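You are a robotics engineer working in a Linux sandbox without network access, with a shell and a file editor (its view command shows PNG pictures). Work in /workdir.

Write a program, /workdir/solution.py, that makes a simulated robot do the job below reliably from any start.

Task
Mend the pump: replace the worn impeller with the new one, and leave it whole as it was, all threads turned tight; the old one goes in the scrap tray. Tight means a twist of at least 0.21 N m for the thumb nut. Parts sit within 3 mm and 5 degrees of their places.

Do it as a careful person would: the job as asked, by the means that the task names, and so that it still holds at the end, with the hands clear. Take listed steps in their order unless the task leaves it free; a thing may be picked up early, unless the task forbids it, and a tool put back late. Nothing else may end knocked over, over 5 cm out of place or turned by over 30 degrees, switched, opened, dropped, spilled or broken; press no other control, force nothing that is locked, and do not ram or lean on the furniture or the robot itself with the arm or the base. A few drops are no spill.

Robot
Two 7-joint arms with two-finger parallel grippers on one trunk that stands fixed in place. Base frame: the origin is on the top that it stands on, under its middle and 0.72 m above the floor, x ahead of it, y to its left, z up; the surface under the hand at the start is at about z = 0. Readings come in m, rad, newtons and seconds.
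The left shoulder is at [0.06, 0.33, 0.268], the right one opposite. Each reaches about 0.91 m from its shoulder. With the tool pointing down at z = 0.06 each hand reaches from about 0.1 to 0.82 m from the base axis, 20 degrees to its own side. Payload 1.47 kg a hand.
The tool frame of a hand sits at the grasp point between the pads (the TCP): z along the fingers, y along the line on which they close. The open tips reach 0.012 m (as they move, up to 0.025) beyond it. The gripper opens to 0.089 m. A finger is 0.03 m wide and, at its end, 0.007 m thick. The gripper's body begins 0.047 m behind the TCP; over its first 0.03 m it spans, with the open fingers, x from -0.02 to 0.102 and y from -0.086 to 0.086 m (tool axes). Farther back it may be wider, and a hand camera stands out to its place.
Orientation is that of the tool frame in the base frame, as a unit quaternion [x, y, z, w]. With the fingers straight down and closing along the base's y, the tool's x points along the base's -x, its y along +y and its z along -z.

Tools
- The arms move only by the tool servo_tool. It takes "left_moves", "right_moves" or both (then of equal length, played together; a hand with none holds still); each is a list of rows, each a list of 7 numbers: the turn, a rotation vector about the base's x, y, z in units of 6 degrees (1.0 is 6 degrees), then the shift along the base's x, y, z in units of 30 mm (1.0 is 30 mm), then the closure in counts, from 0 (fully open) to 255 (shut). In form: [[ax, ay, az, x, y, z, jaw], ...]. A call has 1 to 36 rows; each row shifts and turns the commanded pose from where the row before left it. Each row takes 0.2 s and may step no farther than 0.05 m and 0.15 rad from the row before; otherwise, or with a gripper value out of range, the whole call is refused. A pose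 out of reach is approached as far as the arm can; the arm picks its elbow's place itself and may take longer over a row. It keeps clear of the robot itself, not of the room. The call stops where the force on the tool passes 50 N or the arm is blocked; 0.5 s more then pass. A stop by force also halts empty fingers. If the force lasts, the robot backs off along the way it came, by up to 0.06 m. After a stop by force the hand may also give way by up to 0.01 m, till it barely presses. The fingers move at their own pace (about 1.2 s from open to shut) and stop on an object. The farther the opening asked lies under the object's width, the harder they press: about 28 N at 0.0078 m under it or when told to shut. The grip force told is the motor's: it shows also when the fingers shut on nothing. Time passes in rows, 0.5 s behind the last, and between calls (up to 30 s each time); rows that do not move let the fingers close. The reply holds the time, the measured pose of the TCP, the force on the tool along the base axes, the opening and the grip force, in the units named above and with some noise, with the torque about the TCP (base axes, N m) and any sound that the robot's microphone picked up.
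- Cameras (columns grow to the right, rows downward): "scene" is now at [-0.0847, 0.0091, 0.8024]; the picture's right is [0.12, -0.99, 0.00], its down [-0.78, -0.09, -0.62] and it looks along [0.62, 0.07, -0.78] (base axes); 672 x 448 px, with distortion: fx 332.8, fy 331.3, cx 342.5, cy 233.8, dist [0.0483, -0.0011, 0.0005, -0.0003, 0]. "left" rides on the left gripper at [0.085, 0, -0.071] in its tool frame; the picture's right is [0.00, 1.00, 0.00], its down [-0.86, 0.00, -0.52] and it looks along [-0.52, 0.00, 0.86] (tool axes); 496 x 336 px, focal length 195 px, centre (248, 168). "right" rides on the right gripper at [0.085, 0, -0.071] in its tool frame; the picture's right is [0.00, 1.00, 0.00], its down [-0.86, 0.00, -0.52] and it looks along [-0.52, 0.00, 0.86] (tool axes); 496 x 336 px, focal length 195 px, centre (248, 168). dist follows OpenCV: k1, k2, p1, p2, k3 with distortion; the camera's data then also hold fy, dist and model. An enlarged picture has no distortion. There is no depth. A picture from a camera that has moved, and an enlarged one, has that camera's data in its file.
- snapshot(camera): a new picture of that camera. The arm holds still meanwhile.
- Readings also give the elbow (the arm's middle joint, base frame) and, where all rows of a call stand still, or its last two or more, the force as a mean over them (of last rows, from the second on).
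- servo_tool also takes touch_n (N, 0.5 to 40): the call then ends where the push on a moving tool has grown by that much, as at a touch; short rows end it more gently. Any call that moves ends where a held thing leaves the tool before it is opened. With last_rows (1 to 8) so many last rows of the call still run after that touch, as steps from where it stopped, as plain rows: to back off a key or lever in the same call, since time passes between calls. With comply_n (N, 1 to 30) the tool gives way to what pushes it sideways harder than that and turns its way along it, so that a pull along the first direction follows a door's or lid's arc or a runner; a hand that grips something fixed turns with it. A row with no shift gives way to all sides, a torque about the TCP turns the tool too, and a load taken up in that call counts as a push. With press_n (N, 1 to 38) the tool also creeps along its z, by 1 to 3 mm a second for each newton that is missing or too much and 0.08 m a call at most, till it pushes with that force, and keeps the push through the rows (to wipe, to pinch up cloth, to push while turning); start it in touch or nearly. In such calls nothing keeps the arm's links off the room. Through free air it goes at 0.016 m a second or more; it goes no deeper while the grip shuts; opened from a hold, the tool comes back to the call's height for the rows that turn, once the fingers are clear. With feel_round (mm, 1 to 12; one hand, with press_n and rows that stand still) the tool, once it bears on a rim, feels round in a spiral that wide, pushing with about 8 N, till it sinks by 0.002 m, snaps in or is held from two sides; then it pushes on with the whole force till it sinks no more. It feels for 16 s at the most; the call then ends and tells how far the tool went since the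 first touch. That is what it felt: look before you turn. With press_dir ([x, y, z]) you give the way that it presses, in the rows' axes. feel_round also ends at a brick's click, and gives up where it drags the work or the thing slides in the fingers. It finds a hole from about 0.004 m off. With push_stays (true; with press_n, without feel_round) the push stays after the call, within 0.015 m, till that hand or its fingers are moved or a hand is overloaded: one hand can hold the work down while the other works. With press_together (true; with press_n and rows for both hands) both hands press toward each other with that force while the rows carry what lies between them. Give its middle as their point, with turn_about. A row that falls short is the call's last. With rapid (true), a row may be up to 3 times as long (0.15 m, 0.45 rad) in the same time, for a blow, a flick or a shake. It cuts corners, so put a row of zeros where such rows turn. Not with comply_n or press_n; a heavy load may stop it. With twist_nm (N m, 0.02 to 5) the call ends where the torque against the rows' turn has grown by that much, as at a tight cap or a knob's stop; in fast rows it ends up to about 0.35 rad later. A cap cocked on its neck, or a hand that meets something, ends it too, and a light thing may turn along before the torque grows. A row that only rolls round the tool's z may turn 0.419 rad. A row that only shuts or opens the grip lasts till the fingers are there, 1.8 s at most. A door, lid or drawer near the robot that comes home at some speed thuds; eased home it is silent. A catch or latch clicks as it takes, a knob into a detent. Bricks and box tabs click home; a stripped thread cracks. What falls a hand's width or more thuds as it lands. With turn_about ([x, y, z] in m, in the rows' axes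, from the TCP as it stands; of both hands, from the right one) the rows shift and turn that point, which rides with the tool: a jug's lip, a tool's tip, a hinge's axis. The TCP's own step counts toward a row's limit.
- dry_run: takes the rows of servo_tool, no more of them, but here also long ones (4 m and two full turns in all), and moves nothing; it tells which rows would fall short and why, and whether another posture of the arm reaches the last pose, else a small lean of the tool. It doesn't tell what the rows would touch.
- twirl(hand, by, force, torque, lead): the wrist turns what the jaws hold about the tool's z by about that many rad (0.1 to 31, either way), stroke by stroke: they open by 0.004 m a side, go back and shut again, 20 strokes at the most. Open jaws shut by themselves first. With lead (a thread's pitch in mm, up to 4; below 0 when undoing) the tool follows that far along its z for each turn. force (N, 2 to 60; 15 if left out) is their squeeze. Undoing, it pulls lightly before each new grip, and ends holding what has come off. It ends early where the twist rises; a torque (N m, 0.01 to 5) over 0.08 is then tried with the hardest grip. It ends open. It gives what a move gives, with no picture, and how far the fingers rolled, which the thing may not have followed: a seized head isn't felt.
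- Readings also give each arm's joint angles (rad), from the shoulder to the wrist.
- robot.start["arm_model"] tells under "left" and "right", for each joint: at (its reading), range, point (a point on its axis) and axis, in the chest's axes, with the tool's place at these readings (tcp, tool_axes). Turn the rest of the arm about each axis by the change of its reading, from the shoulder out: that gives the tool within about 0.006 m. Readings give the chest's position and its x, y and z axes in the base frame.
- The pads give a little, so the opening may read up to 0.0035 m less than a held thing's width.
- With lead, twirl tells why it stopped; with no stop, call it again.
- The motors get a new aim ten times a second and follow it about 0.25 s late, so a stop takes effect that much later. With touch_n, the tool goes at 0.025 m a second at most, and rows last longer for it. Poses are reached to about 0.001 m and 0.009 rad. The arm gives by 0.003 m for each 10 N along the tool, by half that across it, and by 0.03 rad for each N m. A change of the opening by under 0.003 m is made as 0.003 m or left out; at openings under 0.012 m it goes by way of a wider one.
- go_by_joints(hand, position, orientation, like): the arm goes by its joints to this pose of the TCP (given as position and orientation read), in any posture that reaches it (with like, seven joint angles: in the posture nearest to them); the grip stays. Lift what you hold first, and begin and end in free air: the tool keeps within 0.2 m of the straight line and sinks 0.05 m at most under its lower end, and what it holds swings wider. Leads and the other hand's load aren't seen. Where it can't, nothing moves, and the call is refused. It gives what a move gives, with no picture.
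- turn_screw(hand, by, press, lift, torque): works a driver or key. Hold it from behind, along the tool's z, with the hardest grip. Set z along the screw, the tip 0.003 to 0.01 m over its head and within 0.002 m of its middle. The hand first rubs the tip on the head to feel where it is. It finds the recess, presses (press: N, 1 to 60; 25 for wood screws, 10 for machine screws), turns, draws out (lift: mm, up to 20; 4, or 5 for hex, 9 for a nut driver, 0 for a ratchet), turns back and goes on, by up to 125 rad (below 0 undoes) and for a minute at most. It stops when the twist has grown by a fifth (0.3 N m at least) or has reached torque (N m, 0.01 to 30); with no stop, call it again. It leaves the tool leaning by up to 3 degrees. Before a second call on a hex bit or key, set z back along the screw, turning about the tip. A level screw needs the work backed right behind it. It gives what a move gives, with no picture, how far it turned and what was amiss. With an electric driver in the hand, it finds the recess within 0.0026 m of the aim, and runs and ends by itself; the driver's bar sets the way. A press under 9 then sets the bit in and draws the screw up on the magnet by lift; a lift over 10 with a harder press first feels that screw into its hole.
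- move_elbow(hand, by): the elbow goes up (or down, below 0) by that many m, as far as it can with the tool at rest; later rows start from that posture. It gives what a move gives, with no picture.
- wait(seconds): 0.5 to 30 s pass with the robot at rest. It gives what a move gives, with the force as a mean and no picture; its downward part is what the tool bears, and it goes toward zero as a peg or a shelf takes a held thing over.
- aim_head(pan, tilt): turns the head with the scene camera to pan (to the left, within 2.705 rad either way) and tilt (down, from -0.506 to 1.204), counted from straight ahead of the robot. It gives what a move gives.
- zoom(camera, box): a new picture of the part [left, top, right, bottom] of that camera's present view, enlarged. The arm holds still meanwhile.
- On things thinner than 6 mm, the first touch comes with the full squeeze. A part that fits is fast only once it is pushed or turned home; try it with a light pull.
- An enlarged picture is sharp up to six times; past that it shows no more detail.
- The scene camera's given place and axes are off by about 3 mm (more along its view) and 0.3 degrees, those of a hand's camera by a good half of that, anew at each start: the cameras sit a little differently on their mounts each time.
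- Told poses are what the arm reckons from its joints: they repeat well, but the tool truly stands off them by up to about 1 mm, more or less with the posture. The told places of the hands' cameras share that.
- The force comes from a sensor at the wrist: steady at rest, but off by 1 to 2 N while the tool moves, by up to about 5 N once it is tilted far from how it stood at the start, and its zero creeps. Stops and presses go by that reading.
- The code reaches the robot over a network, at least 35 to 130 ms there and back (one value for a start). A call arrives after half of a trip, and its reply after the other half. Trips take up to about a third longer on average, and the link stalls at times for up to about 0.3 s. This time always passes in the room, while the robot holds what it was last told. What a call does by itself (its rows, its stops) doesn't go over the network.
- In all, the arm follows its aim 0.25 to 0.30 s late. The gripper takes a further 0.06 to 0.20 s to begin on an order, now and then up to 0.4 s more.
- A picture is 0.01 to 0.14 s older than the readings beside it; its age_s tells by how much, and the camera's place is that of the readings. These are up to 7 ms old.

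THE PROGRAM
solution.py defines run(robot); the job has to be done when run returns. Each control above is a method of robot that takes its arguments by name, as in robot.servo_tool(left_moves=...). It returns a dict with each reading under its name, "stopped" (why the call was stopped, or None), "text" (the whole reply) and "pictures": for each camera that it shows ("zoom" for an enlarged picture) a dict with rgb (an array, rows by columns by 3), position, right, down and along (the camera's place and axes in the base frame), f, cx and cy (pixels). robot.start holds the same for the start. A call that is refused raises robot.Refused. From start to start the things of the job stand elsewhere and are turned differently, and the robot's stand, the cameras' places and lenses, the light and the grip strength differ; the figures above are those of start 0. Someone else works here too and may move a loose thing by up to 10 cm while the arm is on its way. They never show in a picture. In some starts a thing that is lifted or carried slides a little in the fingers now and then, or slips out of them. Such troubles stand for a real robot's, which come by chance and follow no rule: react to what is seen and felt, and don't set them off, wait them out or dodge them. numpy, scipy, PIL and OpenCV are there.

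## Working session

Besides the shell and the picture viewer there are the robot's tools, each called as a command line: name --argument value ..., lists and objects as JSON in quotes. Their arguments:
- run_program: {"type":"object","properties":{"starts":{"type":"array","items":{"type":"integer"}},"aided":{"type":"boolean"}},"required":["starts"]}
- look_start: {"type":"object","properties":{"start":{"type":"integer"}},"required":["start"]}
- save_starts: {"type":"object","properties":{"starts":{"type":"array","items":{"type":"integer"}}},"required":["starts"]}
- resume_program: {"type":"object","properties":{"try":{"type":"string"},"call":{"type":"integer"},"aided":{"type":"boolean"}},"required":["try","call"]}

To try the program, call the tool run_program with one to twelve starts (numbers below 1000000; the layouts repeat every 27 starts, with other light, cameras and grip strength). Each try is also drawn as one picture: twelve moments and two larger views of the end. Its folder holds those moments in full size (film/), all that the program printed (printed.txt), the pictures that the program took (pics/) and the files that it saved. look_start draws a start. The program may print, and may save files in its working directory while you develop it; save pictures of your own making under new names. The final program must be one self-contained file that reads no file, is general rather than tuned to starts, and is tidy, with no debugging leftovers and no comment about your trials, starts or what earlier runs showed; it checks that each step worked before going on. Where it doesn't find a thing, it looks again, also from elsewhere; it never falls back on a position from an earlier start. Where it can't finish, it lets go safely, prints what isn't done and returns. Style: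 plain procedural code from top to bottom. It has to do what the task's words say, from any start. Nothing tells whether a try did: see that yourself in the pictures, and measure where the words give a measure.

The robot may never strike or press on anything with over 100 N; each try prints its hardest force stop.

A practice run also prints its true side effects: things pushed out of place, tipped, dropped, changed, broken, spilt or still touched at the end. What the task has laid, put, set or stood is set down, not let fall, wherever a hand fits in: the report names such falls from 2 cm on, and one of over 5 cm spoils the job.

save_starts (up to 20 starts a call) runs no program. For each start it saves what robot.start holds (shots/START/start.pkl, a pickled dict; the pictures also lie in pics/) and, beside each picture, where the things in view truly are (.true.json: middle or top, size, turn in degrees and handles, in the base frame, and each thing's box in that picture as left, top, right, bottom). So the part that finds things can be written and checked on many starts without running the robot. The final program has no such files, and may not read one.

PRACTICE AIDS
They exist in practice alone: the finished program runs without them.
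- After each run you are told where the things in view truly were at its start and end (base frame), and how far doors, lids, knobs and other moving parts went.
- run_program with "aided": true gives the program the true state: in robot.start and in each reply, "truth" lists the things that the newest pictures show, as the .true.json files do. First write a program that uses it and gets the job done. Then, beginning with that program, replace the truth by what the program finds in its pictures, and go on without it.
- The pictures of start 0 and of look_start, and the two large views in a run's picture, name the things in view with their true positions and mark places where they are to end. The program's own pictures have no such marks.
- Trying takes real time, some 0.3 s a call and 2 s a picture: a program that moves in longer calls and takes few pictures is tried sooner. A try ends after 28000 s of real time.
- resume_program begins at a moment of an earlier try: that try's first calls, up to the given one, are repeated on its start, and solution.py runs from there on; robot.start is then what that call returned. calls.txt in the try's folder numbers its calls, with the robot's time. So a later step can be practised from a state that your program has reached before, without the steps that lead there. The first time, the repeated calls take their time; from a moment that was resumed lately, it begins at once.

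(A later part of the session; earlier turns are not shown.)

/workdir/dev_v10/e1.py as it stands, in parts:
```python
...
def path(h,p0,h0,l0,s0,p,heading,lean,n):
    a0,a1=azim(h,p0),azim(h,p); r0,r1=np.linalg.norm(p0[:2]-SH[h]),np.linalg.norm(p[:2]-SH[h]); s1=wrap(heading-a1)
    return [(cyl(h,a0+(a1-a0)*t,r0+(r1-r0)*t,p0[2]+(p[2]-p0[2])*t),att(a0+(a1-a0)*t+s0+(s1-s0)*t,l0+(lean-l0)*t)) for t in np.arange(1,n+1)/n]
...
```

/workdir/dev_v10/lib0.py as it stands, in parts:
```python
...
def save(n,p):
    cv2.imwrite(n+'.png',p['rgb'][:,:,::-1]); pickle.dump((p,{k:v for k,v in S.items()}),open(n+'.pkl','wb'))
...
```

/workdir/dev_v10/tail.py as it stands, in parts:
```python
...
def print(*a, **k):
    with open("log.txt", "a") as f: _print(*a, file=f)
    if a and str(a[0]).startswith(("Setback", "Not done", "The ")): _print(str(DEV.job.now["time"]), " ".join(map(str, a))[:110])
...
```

```bash
cd /workdir && sed -n 1340,1740p solution.py
```

```text
def lift_off(job, hand, part):
    """Raise the part in the hand clear of its pin, or off the bench and out from under what juts from the pump."""
    pulls = list(PUSHES) if part.seated and part.kind is not NUT else []
    on_pump, part.seated = part.at[2] > 0.04, False
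    clear = tool_pose(job, hand)[0][2] + max(on_pump * (part.kind.mouth + 0.006 - part.at[2]), 0.008)
    while feel(job, hand, raised(tool_pose(job, hand), max(clear - tool_pose(job, hand)[0][2], 0.002)), 8):
        if not pulls:
            raise Setback(f"the {part.name} does not lift")
        work_along(job, hand, part, pulls.pop(0))
    overhang = part.kind.radius + 0.011 + max(radius - apart(part.at, at) for at, radius, _ in pump_shape(job))
    if not on_pump and overhang > 0:
        position, turn = tool_pose(job, hand)
        feel(job, hand, (position + (overhang + 0.005) * level(bearing(part.at - job.pump.at)), turn), 8)
    if not rise(job, hand, travel_height(job, part) + part.lost * part.kind.width):
        raise snagged(job, hand, f"the {part.name} is caught")


def pick_up(job, part, goal=None):
    """Take a part off the pump or the bench. Gives the hand, or None if none can bring it to `goal`."""
    for _ in range(4):
        if part.lost:
            retrieve(job, part)
        choice = choose_grasp(job, part, goal)
        if choice is None:
            return None
        hand, grip, yaw = choice
        fit = look_down(job, hand, part.kind, part.at, upright(yaw), holding(grip, part.at, yaw),
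                        0.006 if part.seated else 0.018)
        if fit:
            break
        part.lost, part.not_at = True, part.not_at + [part.at]
    else:
        raise Setback(f"the {part.name} is not where it seemed to be")
    part.at, part.yaw = fit.at, yaw_of(fit.turn)
    approach(job, hand, part, holding(grip, part.at, part.yaw))
    if part.kind is NUT and part.seated:
        unscrew(job, hand, part)
    shut_on(job, hand, part)
    position, turn = tool_pose(job, hand)
    if part.kind is not COVER:
        part.yaw = heading_and_lean(turn)[0]
    own = upright(part.yaw).inv()
    part.grip, part.not_at, job.held = (own.apply(position - part.at) * [1, 0, 1], own * turn), [], part
    lift_off(job, hand, part)
    return hand


def let_go(job, hand, part):
    """Open the fingers round a part that stands by itself, and rise clear of it."""
    at, turn = held_at(job, hand, part)
    part.at, part.yaw, job.held = at, yaw_of(turn), None
    play(job, hand, jaw_rows(job, hand, part.pinch.width + 0.012))
    if feel(job, hand, raised(tool_pose(job, hand), 0.03), 8):
        raise Setback(f"the fingers caught on the {part.name}")


def swing_down(job, hand, part, foot):
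    """Lay a part that stands on its far edge on its foot, by an arc about that edge; it swivels in the fingers."""
    position, turn = tool_pose(job, hand)
    (heading, lean), reach, arm = heading_and_lean(turn), edge_reach(part.pinch), part.pinch.arm
    pinch = position + turn.apply(reach)
    tilts = np.linspace(np.arcsin(min(pinch[2] / arm, 0.98)), max(np.arcsin((EDGE_DEPTH + 0.003) / arm), 0.2), 9)
    arc = arm * (np.outer(np.sin(tilts), UP) - np.outer(np.cos(tilts), level(bearing(pinch - foot))))
    turns = [attitude(heading, lean * min(share, 1)) for share in np.linspace(2, 0, 9)]
    poses = [(pinch + point - arc[0] - turn.apply(reach), turn) for point, turn in zip(arc, turns)]
    play(job, hand, rows_through(job, hand, poses[1:], 0.005, 0.06), touch_n=20)


def lower(job, hand, part, foot, yaw):
    """From over `foot`, set the part down there and let go of it."""
    def aloft():
        return held_at(job, hand, part)[0][2] > foot[2] + 0.011

    pose = holding(part.grip, foot, yaw)
    touched = feel(job, hand, raised(pose, 0.012), 4) or feel(job, hand, raised(pose, -0.012), 4, 0.002)
    if aloft() and not (part.lost or part.pinch.arm):     # it may have slid down in the fingers
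        with suppress(Setback):
            check_grip(job, hand, part)
    if part.pinch.arm:
        swing_down(job, hand, part, foot)
    elif aloft() or not touched:
        raise snagged(job, hand, f"the {part.name} found no firm footing")
    let_go(job, hand, part)
    part.at = foot.copy() if part.pinch.arm else np.append(part.at[:2], foot[2])


def put_on_bench(job, hand, part):
    for spot in free_spots(job, hand, part):
        yaw = way_to(job, hand, part, part.grip, spot)
        if yaw is not None:
            travel(job, hand, raised(holding(part.grip, spot, yaw), 0.05))
            return lower(job, hand, part, spot, yaw)
    raise Setback(f"there is no room on the bench for the {part.name}")


def set_aside(job, part):
    """Move a part from where it is to a handy place on the bench."""
    hand = pick_up(job, part)
    if hand is None:
        part.lost, part.not_at = not part.seated, part.not_at + [part.at]
        raise Setback(f"neither hand can get at the {part.name}")
    put_on_bench(job, hand, part)


def carry(job, part, goal, height):
    """Bring a part to `height` over its goal, by way of the bench if need be. Gives the hand and the yaw."""
    hand = pick_up(job, part, goal)
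    if hand is None:
        part.dead_ends.append(part.at.copy())
        set_aside(job, part)
        hand = pick_up(job, part, goal)
    yaw = None if hand is None else way_to(job, hand, part, part.grip, goal)
    if yaw is None:
        raise Setback(f"neither hand can bring the {part.name} to its place")
    travel(job, hand, raised(holding(part.grip, goal, yaw), height))
    return hand, yaw


# ---------------------------------------------------------------- picking up after a fall

def settled(job, part, found):
    """A measured place and turn, evened out to the nearest way in which the part can lie on something level."""
    tilt, axis = tilt_of(found.turn), found.turn.apply(UP)
    waist = found.at + part.kind.waist * axis
    step, leeway = (np.pi / 2, 0.4) if part.kind is NUT else (np.pi, 0.1)
    even = round(tilt / step) * step
    if abs(tilt - even) > leeway:
        return found
    turn = Rot.from_euler("ZY", [bearing(axis) if np.sin(even) > 0.5 else yaw_of(found.turn), even])
    lying = TRAY_FLOOR * in_tray(job, waist) + waist_height(part.kind, even)
    if abs(waist[2] - lying) < (0.003 if apart(waist, job.pump.at) < 0.1 else 0.015):
        waist[2] = lying
    return SimpleNamespace(at=waist - turn.apply(part.kind.waist * UP), turn=turn)


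def stand_up(job, part, lying):
    """Take a part as it lies and set it on the bench, upright or nearer to it."""
    hand, point, heading, take, put, end = choose_righting(job, part, lying)
    grasp = holding(take, lying.at + lying.turn.apply(point), heading)
    fit = look_down(job, hand, part.kind, lying.at, lying.turn, grasp, 0.009)
    if fit is None:
        raise snagged(job, hand, f"the {part.name} does not lie as it seemed to")
    heading += (fit.turn * lying.turn.inv()).as_rotvec()[2]
    approach(job, hand, part, holding(take, fit.at + fit.turn.apply(point), heading))
    shut_on(job, hand, part)
    part.grip, part.yaw, part.not_at, job.held = put, heading, [], part
    lift_off(job, hand, part)
    part.lost = end > 0
    put_on_bench(job, hand, part)
    part.lost = True


def drag_out(job, part, lying):
    """Draw a nut out of a corner that is too tight for a grip, with the shut fingertips pressed on top of it."""
    top = lying.at + lying.turn.apply(NUT.waist * UP) + waist_height(NUT, np.pi - tilt_of(lying.turn)) * UP
    hand, pose, shift = choose_drag(job, part, top)
    travel(job, hand, raised(pose, HOVER))
    play(job, hand, jaw_rows(job, hand, 0.0))
    if feel(job, hand, raised(pose, 0.006), 4) or not feel(job, hand, raised(pose, -0.008), 3, 0.002):
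        raise snagged(job, hand, f"the fingertips did not get onto the {part.name}")
    position, turn = raised(tool_pose(job, hand), -0.0015)     # the arm's give makes this a push of some 5 N
    play(job, hand, rows_through(job, hand, [(position, turn), (position + shift, turn)], 0.004), touch_n=15)
    part.at, part.not_at = part.at + shift, []
    if not rise(job, hand, travel_height(job)):
        raise Setback("the hand is caught")


def retrieve(job, part):
    """Find a part that fell or was moved, and see to it that it stands upright, on the bench or on its pin."""
    kind = part.kind
    for _ in range(6):
        found = settled(job, part, locate(job, part))
        part.at, part.yaw, part.pinch = found.at.copy(), yaw_of(found.turn), kind
        standing = tilt_of(found.turn) < 0.01
        on_pin = apart(part.at, part.seat) < 0.004 and kind.seat - 0.006 < part.at[2] < kind.rest + 0.004
        part.seated = standing and on_pin
        if part.seated:
            part.at[2] = np.clip(part.at[2], kind.seat, kind.rest)
        handy = min(efforts(job, hand, part, grip_for(kind, 0.0), part.at, HEADINGS).min() for hand in SIDE) < 8
        if part.seated or (standing and part.at[2] < 0.001 and (handy or kind is not NUT)):
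            part.lost = False
            return
        remedy = drag_out if part.hemmed else stand_up
        part.hemmed = kind is NUT and not part.hemmed and part.at[2] < 0.03     # if the one fails, the other is next
        remedy(job, part, found)
        part.hemmed = False
    raise Setback(f"the {part.name} cannot be stood up")


# ---------------------------------------------------------------- the threads

def regrip(job, hand, nut, axis, spin):
    """Let go of a nut, roll the last joint to `spin`, centre on the nut's axis and grip again."""
    play(job, hand, jaw_rows(job, hand, NUT.width + 0.009))
    if play(job, hand, roll_rows(job, hand, spin - spin_joint(job, hand)), twist_nm=0.4):
        raise Setback(f"the fingers met something beside the {nut.name}")
    follow(job, hand, [(axis, attitude(heading_and_lean(tool_pose(job, hand)[1])[0]))], 0.01)
    shut_on(job, hand, nut)


def unscrew(job, hand, nut):
    """Turn a nut that stands between the fingers until a light pull lifts it."""
    low, high = roll_range(job, hand)
    axis, risen = tool_pose(job, hand)[0] + 0.001 * UP, 0.0
    for _ in range(int(10 * 2 * np.pi / (high - low)) + 1):
        regrip(job, hand, nut, axis + risen * UP, low)
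        play(job, hand, roll_rows(job, hand, high - low))
        risen = min(risen + PITCH * (high - low) / (2 * np.pi), NUT.rest - nut.at[2])
        before = tool_pose(job, hand)
        if not feel(job, hand, raised(before, 0.008), 8):
            nut.at = nut.at + (risen + tool_pose(job, hand)[0][2] - before[0][2]) * UP
            return
    raise Setback(f"the {nut.name} does not come off its thread")


def run_down(job, hand, nut, axis, low, high):
    """Turn a nut clockwise, stroke by stroke, until it begins to bind."""
    for _ in range(int(9 * 2 * np.pi / (high - low)) + 1):
        regrip(job, hand, nut, axis, high)
        down = [[0, 0, 0, 0, 0, -PITCH / 0.03, job.jaw[hand]]]
        if play(job, hand, down + roll_rows(job, hand, low - high), twist_nm=0.15):
            return
    raise Setback(f"the {nut.name} does not take its thread")


def screw_tight(job, hand, nut):
    """Turn home a nut that stands on its stud between the fingers, until it has twice withstood the twist."""
    axis = holding(grip_for(NUT, 0.0), nut.seat, 0.0)[0] + 0.004 * UP     # the fingertips keep off the cover
    (low, high), withstood = roll_range(job, hand), 0
    for twist in TIGHT_TWISTS:
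        if not withstood:
            run_down(job, hand, nut, axis, low, high)
        regrip(job, hand, nut, axis, (low + high) / 2)
        reply = call(job, "twirl", hand=hand, by=4.0, force=30, lead=PITCH * 1000, torque=twist)
        withstood += "rose to the torque" in reply["text"]
        play(job, hand, jaw_rows(job, hand, NUT.width + 0.012))
        if withstood == 2:
            return
    raise Setback(f"the {nut.name} does not turn tight")


# ---------------------------------------------------------------- the steps of the job

def check_grip(job, hand, part):
    """See whether the part has slid in the fingers, and allow for it."""
    at, turn = held_at(job, hand, part)
    view = close_up(job, hand, at + 0.5 * part.kind.height * UP, part.kind.radius + 0.012)
    fit = fit_held(view, part, at, turn)
    if fit.share < (0.5 if part.kind is COVER else 0.58):
        raise Setback(f"the {part.name} sits askew in the fingers")
    position, tool = tool_pose(job, hand)
    across, offset = tool.apply([0, 1, 0]), position - fit.at
    part.grip = fit.turn.inv().apply(offset - (offset @ across) * across), fit.turn.inv() * tool


def sink(job, hand, part):
    """Let the part down, pushing harder only once it is on its pin. Tells whether it got on."""
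    def height():
        return held_at(job, hand, part)[0][2]

    kind = part.kind
    for force in (4, 6, 8):
        if height() > kind.rest + 0.0015:
            depth = height() - kind.rest + 0.003 + force / 2500     # the arm gives a little under the push
            feel(job, hand, raised(tool_pose(job, hand), -depth), force, 0.002)
    for force in PUSHES:
        if kind is not NUT and kind.rest + 0.0015 < height() < kind.mouth - 0.005:
            work_along(job, hand, part, -force)
    return height() < kind.mouth - 0.005


def push_on(job, hand, part, yaw):
    """From over its seat, find the pin with the part and push it down on it."""
    check_grip(job, hand, part)
    for ahead, aside in PROBES:
        over = part.seat + upright(yaw).apply([ahead, aside, part.kind.mouth + 0.006 - part.kind.seat])
        settle(job, hand, holding(part.grip, over, yaw))
        if sink(job, hand, part):
            return
        feel(job, hand, holding(part.grip, over, yaw), 8)
    raise Setback(f"the {part.name} does not find its pin")


def check_seated(job, hand, part):
    """Look at a part that has been put on the pump and measure how it sits."""
    kind, heading = part.kind, heading_and_lean(tool_pose(job, hand)[1])[0]
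    part.at, part.yaw = part.seat.copy(), job.pump.yaw
    travel(job, hand, raised(holding(grip_for(kind, 0.0), part.seat, heading), HOVER))
    play(job, hand, jaw_rows(job, hand, FULL_OPENING))
    view = close_up(job, hand, part.seat + 0.5 * kind.height * UP, kind.radius + 0.02)
    _, at, turn = best_match(view, kind, part.seat + np.outer(np.arange(30) / 1000, UP), [upright(part.yaw)], 0.0015)
    fit = fit_outline([view], kind, at, turn, np.array([0.0005, 0.0005, 0.005, 0, 0, 0.01]))
    if fit.share < 0.5 or abs(fit.at - part.seat).max() > (0.003 if hand in job.mount else 0.005):
        part.lost = True
        raise Setback(f"the {part.name} does not sit right")


def refit(job, part):
    """Put a part on the pump; a nut is turned tight."""
    hand, yaw = carry(job, part, part.seat, part.kind.mouth + 0.015 - part.kind.seat)
    push_on(job, hand, part, yaw)
    part.seated = True
    if part.kind is NUT:
        part.at, part.lost, job.held = part.seat.copy(), True, None
        screw_tight(job, hand, part)
        part.lost = False
    else:
        let_go(job, hand, part)
    check_seated(job, hand, part)


def scrap(job, part):
    """Lay a part in the scrap tray."""
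    hand, yaw = carry(job, part, job.tray.at, 0.08)
    for _ in range(3):
        expected = job.tray.at
        find_tray(job, [snapshot(job, hand)])
        if apart(job.tray.at, expected) < 0.015:
            break
        yaw = way_to(job, hand, part, part.grip, job.tray.at)
        if yaw is None:
            raise Setback("the scrap tray is out of this hand's reach")
        travel(job, hand, raised(holding(part.grip, job.tray.at, yaw), 0.08))
    lower(job, hand, part, job.tray.at, yaw)
    fit = look_down(job, hand, part.kind, part.at, upright(yaw), holding(part.grip, part.at, yaw), 0.018)
    find_tray(job, [snapshot(job, hand)])
    if fit is None or not in_tray(job, fit.at, 0.03):
        part.lost = True
        raise Setback(f"the {part.name} is not in the scrap tray")


def recover(job):
    """After a setback, free the hand: stand what it holds on the bench, and rise."""
    hand, part = job.hand, job.held
    if hand is None:
        return
    if part and rise(job, hand, travel_height(job, part)):
        put_on_bench(job, hand, part)
        part.lost = True
    elif part:
        part.at, part.lost, job.held = tool_pose(job, hand)[0] * [1, 1, 0], True, None
    play(job, hand, jaw_rows(job, hand, job.now[hand + "_gripper_width"] + 0.01))
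    if not rise(job, hand, travel_height(job)):
        raise Setback("the hand is caught")


def persist(job, step, *arguments, tries=8):
    """Do a step, and after a setback start it afresh. Tells whether it got done."""
    for attempt in range(tries):
        try:
            if attempt:
                recover(job)
            step(job, *arguments)
            return True
        except (Setback, ValueError, cv2.error) as setback:     # the last two: a view with nothing in it to fit
            print("Setback:", setback)
    return False


def withdraw(job):
    """Let go safely and take the hand clear of the work."""
    recover(job)
    if job.hand:
        park(job, job.hand)


def new_part(name, kind, colour, seated):
    seat = np.zeros(3)
    return SimpleNamespace(name=name, kind=kind, colour=colour, seat=seat, at=seat, yaw=0.0, seated=seated,
                           lost=False, hemmed=False, not_at=[], dead_ends=[], pinch=kind, grip=grip_for(kind, 0.0))


def run(robot):
    nuts = [new_part("thumb nut", NUT, "red", True) for _ in range(2)]
    cover = new_part("pump cover", COVER, "grey", True)
    worn = new_part("worn impeller", IMPELLER, "brown", True)
    new = new_part("new impeller", IMPELLER, "white", False)
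    job = SimpleNamespace(
        robot=robot, now=dict(robot.start), jaw={"left": 0.0, "right": 0.0}, hand=None, held=None,
        mount={}, pump=None, pump_seen={}, tray=SimpleNamespace(), snags=[],
        nuts=nuts, cover=cover, worn=worn, new=new, parts=[*nuts, cover, worn, new])
    steps = [("find the pump, the tray and the new impeller", survey),
             ("measure the pump", measure_pump),
             ("take off the first nut", set_aside, nuts[0]),
             ("take off the second nut", set_aside, nuts[1]),
             ("take off the cover", set_aside, cover),
             ("lay the worn impeller in the scrap tray", scrap, worn),
             ("fit the new impeller", refit, new),
             ("fit the cover", refit, cover),
             ("fit and tighten the first nut", refit, nuts[0]),
             ("fit and tighten the second nut", refit, nuts[1])]
    while steps and persist(job, *steps[0][1:]):
        steps.pop(0)
    undone = [step[0] for step in steps] + ([] if persist(job, withdraw) else ["take the hands clear"])
    print("Not done: " + "; ".join(undone) if undone else "The pump is mended.")
```

```bash
cd /workdir && python3 - <<'E'
import ast,re,collections
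src=open('solution.py').read()
t=ast.parse(src)
names=collections.Counter(n.id for n in ast.walk(t) if isinstance(n,ast.Name) and isinstance(n.ctx,ast.Load))
for n in t.body:
    if isinstance(n,(ast.FunctionDef,ast.ClassDef)) and names[n.name]==0: print('unused def',n.name)
    if isinstance(n,ast.Assign):
        for x in ast.walk(n.targets[0]):
            if isinstance(x,ast.Name) and names[x.id]==0: print('unused const',x.id)
    if isinstance(n,(ast.Import,ast.ImportFrom)):
        for a in n.names:
            if names[a.asname or a.name]==0: print('unused import',a.name)
for f in ast.walk(t):
    if isinstance(f,ast.FunctionDef):
        loads={n.id for n in ast.walk(f) if isinstance(n,ast.Name) and isinstance(n.ctx,ast.Load)}
        st={n.id for n in ast.walk(f) if isinstance(n,ast.Name) and isinstance(n.ctx,ast.Store)}|{a.arg for a in f.args.args}
        u=st-loads-{'_'}
        if u: print(f.name,u)
E
cp solution.py dev_v10/solution_final_063.py; md5sum solution.py
```

```text
unused def run
12ada6ff38a58006c6cfdde2fdbef38e  solution.py
```

run_program --starts '[783,785,787,789,791,793,796,798,801,803,805,808]'

```text
start 783: the program ran to its end; ended at 3292 s after 1821 calls; force stops 0; side effects: none; picture: runs/063_start783/film.png
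truly, at the start (base frame, m): new impeller middle [0.669, 0.108, 0.02], turned -52.0 degrees; pump cover middle [0.45, 0.06, 0.09], turned 180.0 degrees; thumb nut middle [0.518, 0.06, 0.089], turned 180.0 degrees; thumb nut middle [0.382, 0.06, 0.089], turned 180.0 degrees; worn impeller middle [0.45, 0.06, 0.072], turned 180.0 degrees; scrap top [0.67, -0.06, 0.004], turned 180.0 degrees; leaflet middle [0.646, -0.262, 0.133], turned 180.0 degrees; scrap tray middle [0.67, -0.06, 0.018], turned 180.0 degrees
truly, at the end (base frame, m): pump cover middle [0.451, 0.06, 0.09], turned 180.0 degrees; thumb nut middle [0.518, 0.06, 0.089], turned -146.0 degrees; thumb nut middle [0.382, 0.06, 0.089], turned -179.0 degrees; worn impeller middle [0.676, -0.061, 0.024], turned 180.0 degrees; scrap top [0.67, -0.06, 0.004], turned 180.0 degrees
Setback: the fingers missed the pump cover
Setback: the thumb nut slipped out of the fingers
Setback: the thumb nut cannot be stood up
Setback: the thumb nut cannot be stood up
Setback: the thumb nut cannot be stood up
Setback: the thumb nut cannot be stood up
Setback: the thumb nut slipped out of the fingers
The pump is mended.

start 785: the program ran to its end; ended at 895 s after 581 calls; force stops 0; side effects: none; picture: runs/063_start785/film.png
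truly, at the start (base frame, m): new impeller middle [0.09, 0.17, 0.02], turned 156.0 degrees; pump cover middle [0.24, 0.05, 0.09], turned -90.0 degrees; thumb nut middle [0.24, 0.118, 0.089], turned -90.0 degrees; thumb nut middle [0.24, -0.018, 0.089], turned -90.0 degrees; worn impeller middle [0.24, 0.05, 0.072], turned -90.0 degrees; scrap top [0.297, 0.228, 0.004], turned 166.0 degrees; leaflet middle [0.553, 0.134, 0.133], turned -100.0 degrees; scrap tray middle [0.297, 0.228, 0.018], turned 166.0 degrees
truly, at the end (base frame, m): new impeller middle [0.24, 0.05, 0.072], turned 158.0 degrees; pump cover middle [0.239, 0.05, 0.09], turned -90.0 degrees; thumb nut middle [0.24, 0.118, 0.089], turned -92.0 degrees; thumb nut middle [0.24, -0.018, 0.089], turned 100.0 degrees; worn impeller middle [0.296, 0.232, 0.024], turned -90.0 degrees; scrap top [0.297, 0.228, 0.004], turned 166.0 degrees
Setback: the thumb nut slipped out of the fingers
The pump is mended.

start 787: the program ran to its end; ended at 911 s after 493 calls; force stops 0; side effects: none; picture: runs/063_start787/film.png
truly, at the start (base frame, m): new impeller middle [0.389, 0.39, 0.02], turned -81.0 degrees; pump cover middle [0.311, 0.255, 0.09], turned -135.0 degrees; thumb nut middle [0.359, 0.303, 0.089], turned -135.0 degrees; thumb nut middle [0.263, 0.206, 0.089], turned -135.0 degrees; worn impeller middle [0.311, 0.255, 0.072], turned -135.0 degrees; scrap top [0.552, 0.325, 0.004], turned -135.0 degrees; scrap tray middle [0.552, 0.325, 0.018], turned -135.0 degrees; leaflet middle [0.617, 0.105, 0.133], turned -136.0 degrees
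truly, at the end (base frame, m): new impeller middle [0.311, 0.255, 0.072], turned -81.0 degrees; pump cover middle [0.311, 0.254, 0.09], turned -135.0 degrees; thumb nut middle [0.359, 0.303, 0.089], turned 179.0 degrees; thumb nut middle [0.263, 0.206, 0.089], turned 57.0 degrees; worn impeller middle [0.556, 0.331, 0.024], turned -75.0 degrees; scrap top [0.552, 0.325, 0.004], turned -135.0 degrees
The pump is mended.

start 789: the program ran to its end; ended at 834 s after 475 calls; force stops 0; side effects: none; picture: runs/063_start789/film.png
truly, at the start (base frame, m): new impeller middle [0.703, 0.09, 0.02], turned -43.0 degrees; pump cover middle [0.55, 0.06, 0.09], turned 180.0 degrees; thumb nut middle [0.618, 0.06, 0.089], turned 180.0 degrees; thumb nut middle [0.482, 0.06, 0.089], turned 180.0 degrees; scrap top [0.77, -0.06, 0.004], turned 180.0 degrees; leaflet middle [0.649, -0.278, 0.133], turned -179.0 degrees
truly, at the end (base frame, m): new impeller middle [0.55, 0.06, 0.074], turned -42.0 degrees; pump cover middle [0.549, 0.06, 0.09], turned 180.0 degrees; thumb nut middle [0.618, 0.06, 0.089], turned -148.0 degrees; thumb nut middle [0.482, 0.06, 0.089], turned -11.0 degrees; worn impeller middle [0.776, -0.059, 0.024], turned -165.0 degrees; scrap top [0.77, -0.06, 0.004], turned 180.0 degrees
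The pump is mended.

start 791: the program ran to its end; ended at 824 s after 475 calls; force stops 0; side effects: none; picture: runs/063_start791/film.png
truly, at the start (base frame, m): new impeller middle [0.564, 0.085, 0.02], turned 78.0 degrees; pump cover middle [0.45, 0.06, 0.09], turned 180.0 degrees; thumb nut middle [0.518, 0.06, 0.089], turned 180.0 degrees; thumb nut middle [0.382, 0.06, 0.089], turned 180.0 degrees; worn impeller middle [0.45, 0.06, 0.072], turned 180.0 degrees; scrap top [0.67, -0.06, 0.004], turned 180.0 degrees; leaflet middle [0.586, -0.284, 0.133], turned 179.0 degrees; scrap tray middle [0.67, -0.06, 0.018], turned 180.0 degrees
truly, at the end (base frame, m): new impeller middle [0.45, 0.06, 0.072], turned 79.0 degrees; pump cover middle [0.45, 0.059, 0.09], turned 180.0 degrees; thumb nut middle [0.518, 0.06, 0.089], turned 127.0 degrees; thumb nut middle [0.382, 0.06, 0.089], turned -56.0 degrees; worn impeller middle [0.676, -0.061, 0.024], turned -180.0 degrees; scrap top [0.67, -0.06, 0.004], turned 180.0 degrees
The pump is mended.

start 793: the program ran to its end; ended at 814 s after 463 calls; force stops 0; side effects: none; picture: runs/063_start793/film.png
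truly, at the start (base frame, m): new impeller middle [0.752, 0.2, 0.02], turned -113.0 degrees; pump cover middle [0.55, 0.06, 0.09], turned 180.0 degrees; thumb nut middle [0.618, 0.06, 0.089], turned 180.0 degrees; thumb nut middle [0.482, 0.06, 0.089], turned 180.0 degrees; scrap top [0.77, -0.06, 0.004], turned 180.0 degrees; leaflet middle [0.662, -0.273, 0.133], turned 179.0 degrees
truly, at the end (base frame, m): new impeller middle [0.55, 0.059, 0.072], turned -113.0 degrees; pump cover middle [0.55, 0.059, 0.09], turned 180.0 degrees; thumb nut middle [0.618, 0.06, 0.089], turned -144.0 degrees; thumb nut middle [0.482, 0.06, 0.089], turned 14.0 degrees; worn impeller middle [0.775, -0.064, 0.024], turned -165.0 degrees; scrap top [0.77, -0.06, 0.004], turned 180.0 degrees
The pump is mended.

start 796: the program ran to its end; ended at 1018 s after 810 calls; force stops 0; side effects: none; picture: runs/063_start796/film.png
truly, at the start (base frame, m): new impeller middle [0.064, 0.126, 0.02], turned 90.0 degrees; pump cover middle [0.24, 0.05, 0.09], turned -90.0 degrees; thumb nut middle [0.24, 0.118, 0.089], turned -90.0 degrees; thumb nut middle [0.24, -0.018, 0.089], turned -90.0 degrees; worn impeller middle [0.24, 0.05, 0.072], turned -90.0 degrees; scrap top [0.306, 0.207, 0.004], turned -92.0 degrees; leaflet middle [0.521, 0.112, 0.133], turned -87.0 degrees; scrap tray middle [0.306, 0.207, 0.018], turned -92.0 degrees
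truly, at the end (base frame, m): new impeller middle [0.24, 0.05, 0.072], turned 79.0 degrees; pump cover middle [0.24, 0.049, 0.09], turned -90.0 degrees; thumb nut middle [0.24, 0.118, 0.089], turned 136.0 degrees; thumb nut middle [0.24, -0.018, 0.089], turned 122.0 degrees; worn impeller middle [0.311, 0.21, 0.024], turned -90.0 degrees; scrap top [0.306, 0.207, 0.004], turned -92.0 degrees
Setback: the fingers missed the new impeller
Setback: neither hand can get at the new impeller
Setback: the right hand fell short
The pump is mended.

start 798: the program ran to its end; ended at 842 s after 488 calls; force stops 0; side effects: none; picture: runs/063_start798/film.png
truly, at the start (base frame, m): new impeller middle [0.603, -0.256, 0.02], turned -64.0 degrees; pump cover middle [0.361, -0.205, 0.09], turned 135.0 degrees; thumb nut middle [0.409, -0.253, 0.089], turned 135.0 degrees; thumb nut middle [0.313, -0.157, 0.089], turned 135.0 degrees; worn impeller middle [0.361, -0.205, 0.072], turned 135.0 degrees; scrap top [0.431, -0.445, 0.004], turned 135.0 degrees; leaflet middle [0.271, -0.59, 0.133], turned 140.0 degrees; scrap tray middle [0.431, -0.445, 0.018], turned 135.0 degrees
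truly, at the end (base frame, m): new impeller middle [0.361, -0.205, 0.072], turned -65.0 degrees; pump cover middle [0.361, -0.205, 0.09], turned 135.0 degrees; thumb nut middle [0.409, -0.253, 0.089], turned 161.0 degrees; thumb nut middle [0.313, -0.157, 0.089], turned -74.0 degrees; worn impeller middle [0.436, -0.445, 0.024], turned 135.0 degrees; scrap top [0.431, -0.445, 0.004], turned 135.0 degrees; clipper lever middle [-0.011, -0.986, 0.56], turned to -45.0 degrees (shut -45.0, open 8.0)
truly, parts that move: clipper lever turns from -45 (shut) to 8 (open) degrees: -45 at the start, -45 to -45 on the way, -45 at the end
The pump is mended.

start 801: the program ran to its end; ended at 901 s after 534 calls; force stops 0; side effects: none; picture: runs/063_start801/film.png
truly, at the start (base frame, m): new impeller middle [0.637, 0.093, 0.02], turned -25.0 degrees; pump cover middle [0.45, 0.06, 0.09], turned 180.0 degrees; thumb nut middle [0.518, 0.06, 0.089], turned 180.0 degrees; thumb nut middle [0.382, 0.06, 0.089], turned 180.0 degrees; worn impeller middle [0.45, 0.06, 0.072], turned 180.0 degrees; scrap top [0.67, -0.06, 0.004], turned 180.0 degrees; leaflet middle [0.637, -0.287, 0.133], turned -178.0 degrees
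truly, at the end (base frame, m): new impeller middle [0.45, 0.06, 0.072], turned -27.0 degrees; pump cover middle [0.451, 0.059, 0.09], turned -180.0 degrees; thumb nut middle [0.518, 0.06, 0.089], turned -56.0 degrees; thumb nut middle [0.382, 0.06, 0.089], turned -2.0 degrees; worn impeller middle [0.674, -0.06, 0.024], turned -180.0 degrees; scrap top [0.67, -0.06, 0.004], turned 180.0 degrees
Setback: the pump cover slipped out of the fingers
Setback: neither hand can get at the pump cover
Setback: the pump cover slipped out of the fingers
The pump is mended.

start 803: the program ran to its end; ended at 819 s after 498 calls; force stops 0; side effects: none; picture: runs/063_start803/film.png
truly, at the start (base frame, m): new impeller middle [0.096, 0.097, 0.02], turned -85.0 degrees; pump cover middle [0.19, 0.0, 0.09], turned -90.0 degrees; thumb nut middle [0.19, 0.068, 0.089], turned -90.0 degrees; thumb nut middle [0.19, -0.068, 0.089], turned -90.0 degrees; worn impeller middle [0.19, 0.0, 0.072], turned -90.0 degrees; scrap top [0.266, 0.172, 0.004], turned -41.0 degrees; leaflet middle [0.522, 0.169, 0.133], turned -89.0 degrees; scrap tray middle [0.266, 0.172, 0.018], turned -41.0 degrees
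truly, at the end (base frame, m): new impeller middle [0.19, 0.0, 0.072], turned -85.0 degrees; pump cover middle [0.19, 0.0, 0.09], turned -90.0 degrees; thumb nut middle [0.19, 0.068, 0.089], turned -33.0 degrees; thumb nut middle [0.19, -0.068, 0.089], turned -103.0 degrees; worn impeller middle [0.265, 0.169, 0.024], turned -75.0 degrees; scrap top [0.266, 0.172, 0.004], turned -41.0 degrees
The pump is mended.

start 805: the program ran to its end; ended at 843 s after 467 calls; force stops 0; side effects: none; picture: runs/063_start805/film.png
truly, at the start (base frame, m): new impeller middle [0.575, 0.288, 0.02], turned 80.0 degrees; pump cover middle [0.5, 0.06, 0.09], turned 180.0 degrees; thumb nut middle [0.568, 0.06, 0.089], turned 180.0 degrees; thumb nut middle [0.432, 0.06, 0.089], turned 180.0 degrees; worn impeller middle [0.5, 0.06, 0.072], turned 180.0 degrees; scrap top [0.687, 0.021, 0.004], turned 42.0 degrees
truly, at the end (base frame, m): new impeller middle [0.5, 0.059, 0.072], turned 80.0 degrees; pump cover middle [0.5, 0.059, 0.09], turned 180.0 degrees; thumb nut middle [0.568, 0.06, 0.089], turned -151.0 degrees; thumb nut middle [0.432, 0.06, 0.089], turned -9.0 degrees; worn impeller middle [0.69, 0.02, 0.024], turned -165.0 degrees; scrap top [0.687, 0.021, 0.004], turned 42.0 degrees
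The pump is mended.

start 808: the program ran to its end; ended at 1004 s after 586 calls; force stops 0; side effects: none; picture: runs/063_start808/film.png
truly, at the start (base frame, m): new impeller middle [0.481, 0.228, 0.02], turned -94.0 degrees; pump cover middle [0.5, 0.06, 0.09], turned -180.0 degrees; thumb nut middle [0.568, 0.06, 0.089], turned -180.0 degrees; thumb nut middle [0.432, 0.06, 0.089], turned -180.0 degrees; worn impeller middle [0.5, 0.06, 0.072], turned -180.0 degrees; scrap top [0.72, -0.06, 0.004], turned -180.0 degrees; leaflet middle [0.592, -0.288, 0.133], turned -179.0 degrees
truly, at the end (base frame, m): pump cover middle [0.5, 0.059, 0.09], turned -180.0 degrees; thumb nut middle [0.568, 0.06, 0.089], turned -160.0 degrees; thumb nut middle [0.432, 0.06, 0.089], turned 28.0 degrees; worn impeller middle [0.724, -0.065, 0.024], turned -165.0 degrees; scrap top [0.72, -0.06, 0.004], turned -180.0 degrees
Setback: the thumb nut slipped out of the fingers
The pump is mended.
```

View /workdir/runs/063_start783/film.png

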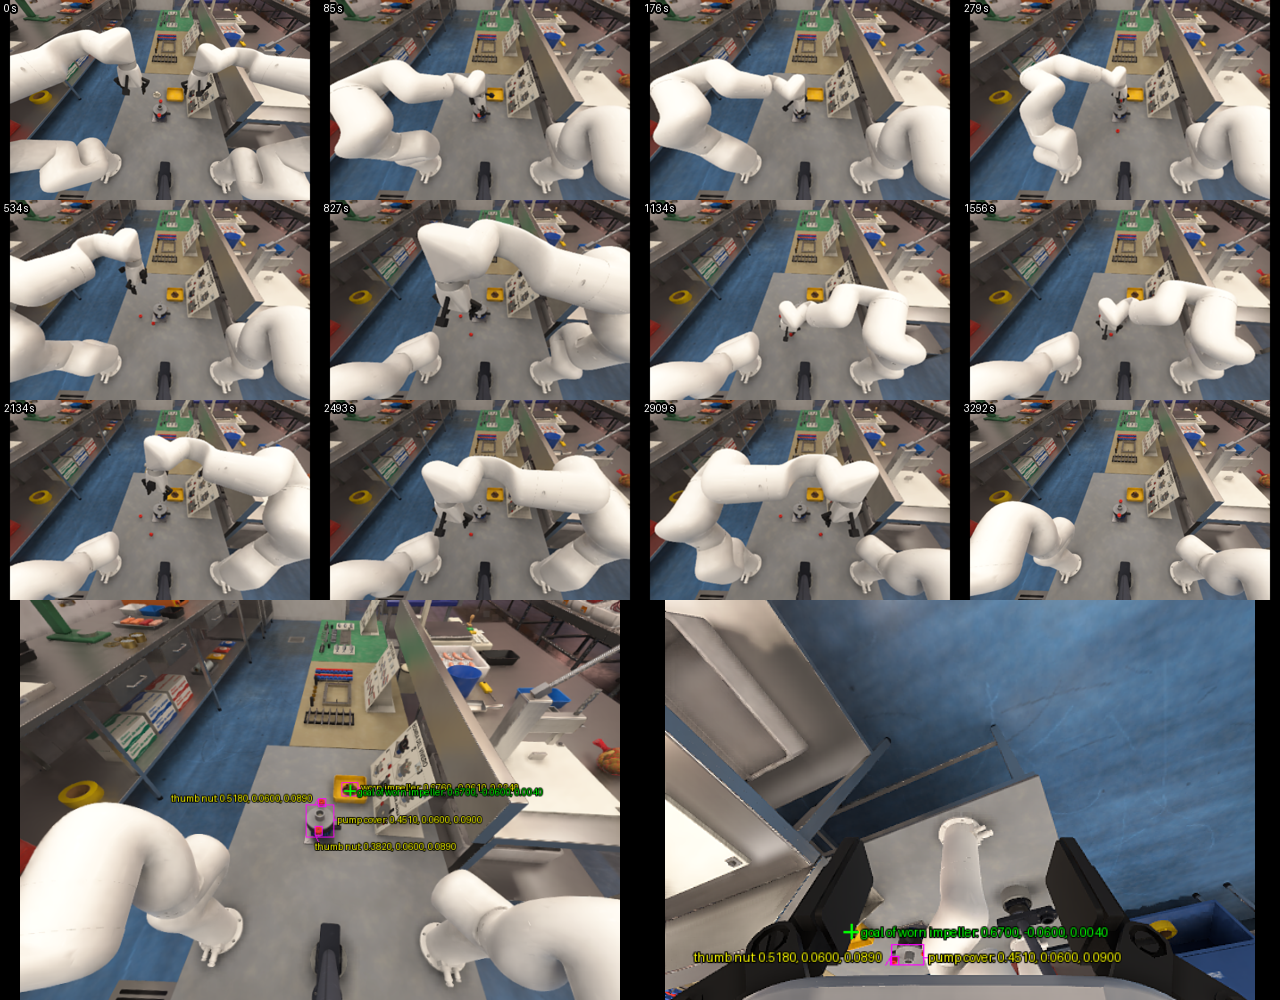

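View /workdir/runs/063_start808/film.png

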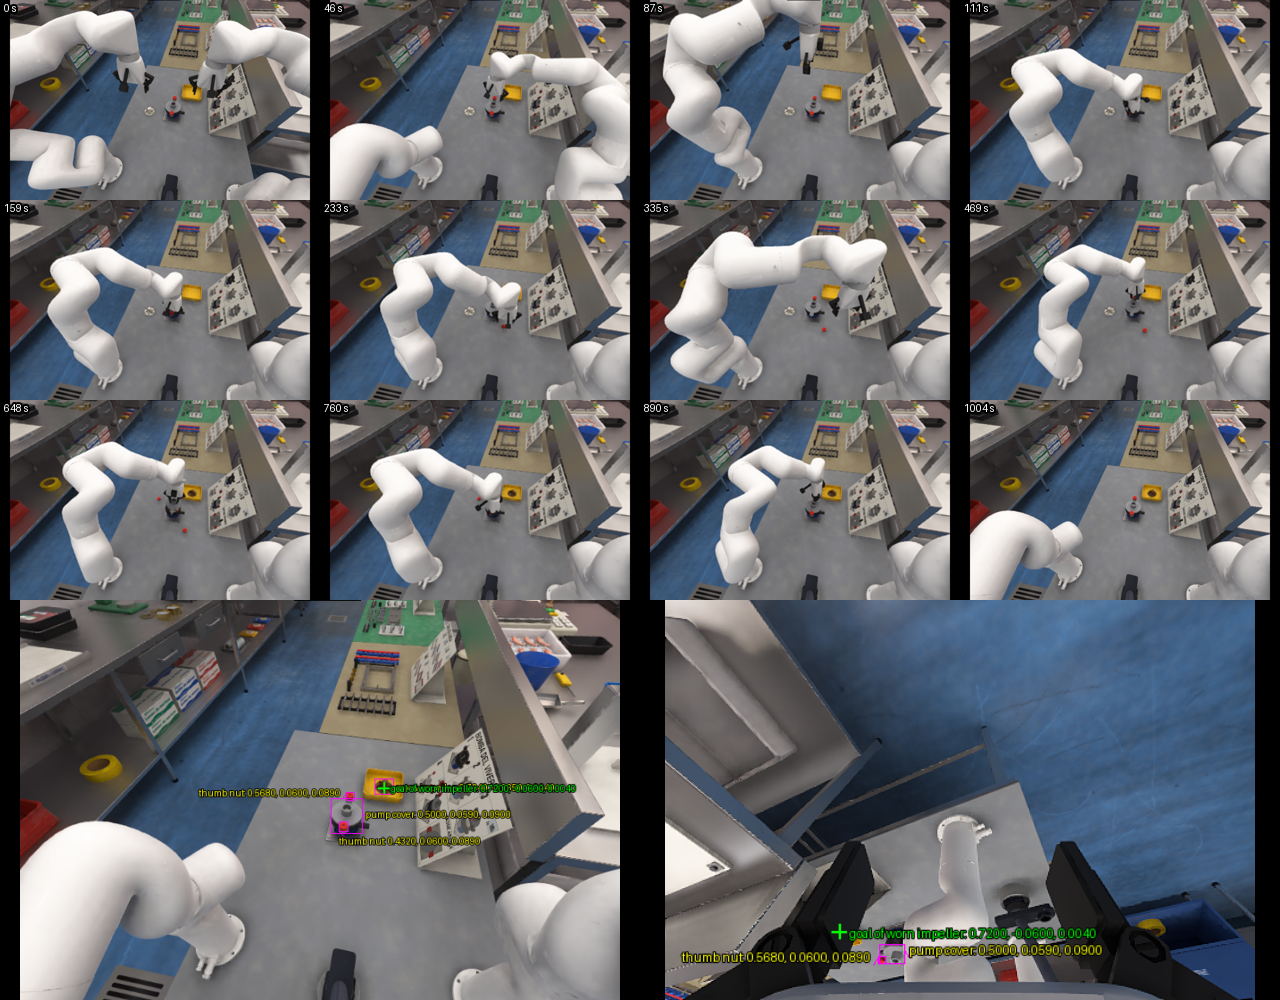

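```bash
cd /workdir && md5sum solution.py && ls runs/063_start783 && ls runs/063_start783/pics | wc -l && ls runs/063_start783/pics | tail -30 && head -5 runs/063_start783/calls.txt | cut -c1-200
```

```text
12ada6ff38a58006c6cfdde2fdbef38e  solution.py
calls.txt
film
film.png
pics
printed.txt
solution.py
292
749_zoom.json
749_zoom.png
763_zoom.json
763_zoom.png
797_right.json
797_right.png
809_zoom.json
809_zoom.png
821_zoom.json
821_zoom.png
835_zoom.json
835_zoom.png
864_right.json
864_right.png
876_zoom.json
876_zoom.png
888_zoom.json
888_zoom.png
902_zoom.json
902_zoom.png
932_right.json
932_right.png
945_zoom.json
945_zoom.png
957_zoom.json
957_zoom.png
970_zoom.json
970_zoom.png
998_right.json
998_right.png
1 0.1 s dry_run
2 1.3 s servo_tool
3 9.1 s servo_tool
4 10.8 s servo_tool
5 10.9 s dry_run
```

```bash
cd /workdir && python3 - <<'E'
import glob,re,os
from PIL import Image,ImageDraw
def sheet(files,out,w=320,h=217,cols=5):
    rows=(len(files)+cols-1)//cols
    S=Image.new('RGB',(cols*w,rows*h))
    for i,f in enumerate(files):
        im=Image.open(f).convert('RGB').resize((w,h))
        ImageDraw.Draw(im).text((3,3),os.path.basename(f),fill=(255,255,0))
        S.paste(im,((i%cols)*w,(i//cols)*h))
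    S.save(out)
key=lambda f:int(os.path.basename(f).split('_')[0])
z=sorted(glob.glob('runs/063_start783/pics/*_zoom.png'),key=key)
print([key(f) for f in z])
sheet(z[10:40],'/tmp/s783a.png')
z2=sorted(glob.glob('runs/063_start808/pics/*_zoom.png'),key=key)
print([key(f) for f in z2])
sheet(z2[6:],'/tmp/s808.png')
E
grep -n -E "zoom|snapshot" runs/063_start783/calls.txt | awk '{print $1,$2,$4}' | sed 's/^[0-9]*://' | tr '\n' ';' | cut -c1-3000
```

```text
[26, 31, 36, 54, 59, 64, 71, 152, 227, 254, 281, 288, 304, 312, 318, 339, 355, 363, 368, 389, 393, 405, 452, 465, 478, 525, 537, 551, 596, 608, 622, 667, 680, 693, 737, 749, 763, 809, 821, 835, 876, 888, 902, 945, 957, 970, 1002, 1006, 1011, 1036, 1041, 1047, 1074, 1078, 1084, 1117, 1121, 1127, 1154, 1158, 1165, 1192, 1197, 1203, 1235, 1240, 1246, 1273, 1278, 1284, 1316, 1321, 1327, 1359, 1364, 1371, 1400, 1405, 1411, 1440, 1445, 1452, 1481, 1486, 1492, 1518, 1522, 1527, 1555, 1559, 1564, 1597, 1601, 1607, 1627, 1631, 1649, 1653, 1664, 1691, 1695, 1699, 1724, 1729, 1735, 1750, 1809, 1815, 1832, 1891]
[27, 31, 36, 55, 60, 65, 78, 161, 167, 172, 200, 206, 212, 240, 245, 252, 276, 346, 370, 396, 404, 419, 428, 433, 450, 458, 463, 479, 553, 558, 571, 633]
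10 23.7 snapshot;22 39.5 zoom;26 42.9 zoom;30 46.3 zoom;46 71.4 zoom;50 74.8 zoom;54 78.2 zoom;60 86.7 zoom;127 200.6 zoom;195 306.9 zoom;220 340.5 zoom;238 365.2 snapshot;245 377.5 zoom;246 377.6 snapshot;252 381.9 zoom;266 404.2 zoom;274 416.8 zoom;280 421.9 zoom;293 445.1 snapshot;299 452.1 zoom;314 475.2 zoom;322 487.3 zoom;327 493.8 zoom;343 515.6 snapshot;347 518.3 zoom;351 526.4 zoom;362 554.0 zoom;394 620.4 snapshot;406 642.6 zoom;418 670.5 zoom;431 701.6 zoom;463 763.8 snapshot;475 785.8 zoom;487 813.6 zoom;500 844.3 zoom;531 906.1 snapshot;543 928.2 zoom;555 956.0 zoom;568 987.0 zoom;600 1048.6 snapshot;612 1070.6 zoom;624 1098.5 zoom;637 1129.8 zoom;667 1190.1 snapshot;679 1212.3 zoom;691 1240.1 zoom;704 1271.2 zoom;737 1337.3 snapshot;749 1359.4 zoom;761 1387.2 zoom;774 1418.4 zoom;802 1477.2 snapshot;814 1499.1 zoom;826 1527.0 zoom;839 1558.3 zoom;869 1618.4 snapshot;881 1640.7 zoom;893 1668.6 zoom;906 1698.5 zoom;933 1749.9 snapshot;937 1752.2 zoom;941 1760.3 zoom;946 1771.9 zoom;967 1811.4 snapshot;971 1813.7 zoom;975 1821.8 zoom;981 1833.8 zoom;1004 1874.5 snapshot;1008 1876.8 zoom;1012 1884.9 zoom;1018 1896.4 zoom;1046 1944.1 snapshot;1050 1946.4 zoom;1054 1954.5 zoom;1060 1966.3 zoom;1083 2006.9 snapshot;1087 2009.2 zoom;1091 2017.3 zoom;1097 2028.3 zoom;1119 2068.2 snapshot;1124 2071.3 zoom;1129 2080.2 zoom;1135 2091.6 zoom;1161 2134.9 snapshot;1166 2138.1 zoom;1171 2147.0 zoom;1177 2160.5 zoom;1199 2200.4 snapshot;1204 2203.6 zoom;1209 2212.5 zoom;1215 2225.1 zoom;1241 2268.0 snapshot;1246 2271.2 zoom;1251 2280.1 zoom;1257 2292.8 zoom;1284 2340.7 snapshot;1289 2343.8 zoom;1294 2352.7 zoom;1300 2365.5 zoom;1324 2407.3 snapshot;1329 2410.5 zoom;1334 2419.4 zoom;1340 2432.7 zoom;1364 2474.3 snapshot;1369 2477.4 zoom;1374 2486.3 zoom;1380 2497.7 zoom;1404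 2539.6 snapshot;1409 2542.7 zoom;1414 2551.7 zoom;1420 2563.0 zoom;1442 2602.6 snapshot;1446 2604.9 zoom;1450 2612.9 zoom;1455 2623.3 zoom;1478 2663.8 snapshot;1482 2666.1 zoom;1486 2674.2 zoom;1491 2684.9 zoom;1520 2734.2 snapshot;1524 2736.5 zoom;1528 2744.6 zoom;1534 2755.9 zoom;1549 2783.6 snapshot;1553 2785.9 zoom;1557 2794.0 zoom;1571 2829.8 snapshot;1575 2832.1 zoom;1579 2840.3 zoom;1590 2870.1 zoom;1612 2908.1 snapshot;1616 2910.4 zoom;1620 2918.5 zoom;1624 2927.6 zoom;1644 2968.3 snapshot;1649 2972.0 zoom;1654 2981.2 zoom;1660 2997.7 zoom;1675 3019.7 zoom;1733 3132.5 zoom;1739 3136.9 zoom;1756 3160.9 zoom;1814 3277.8 zoom;
```

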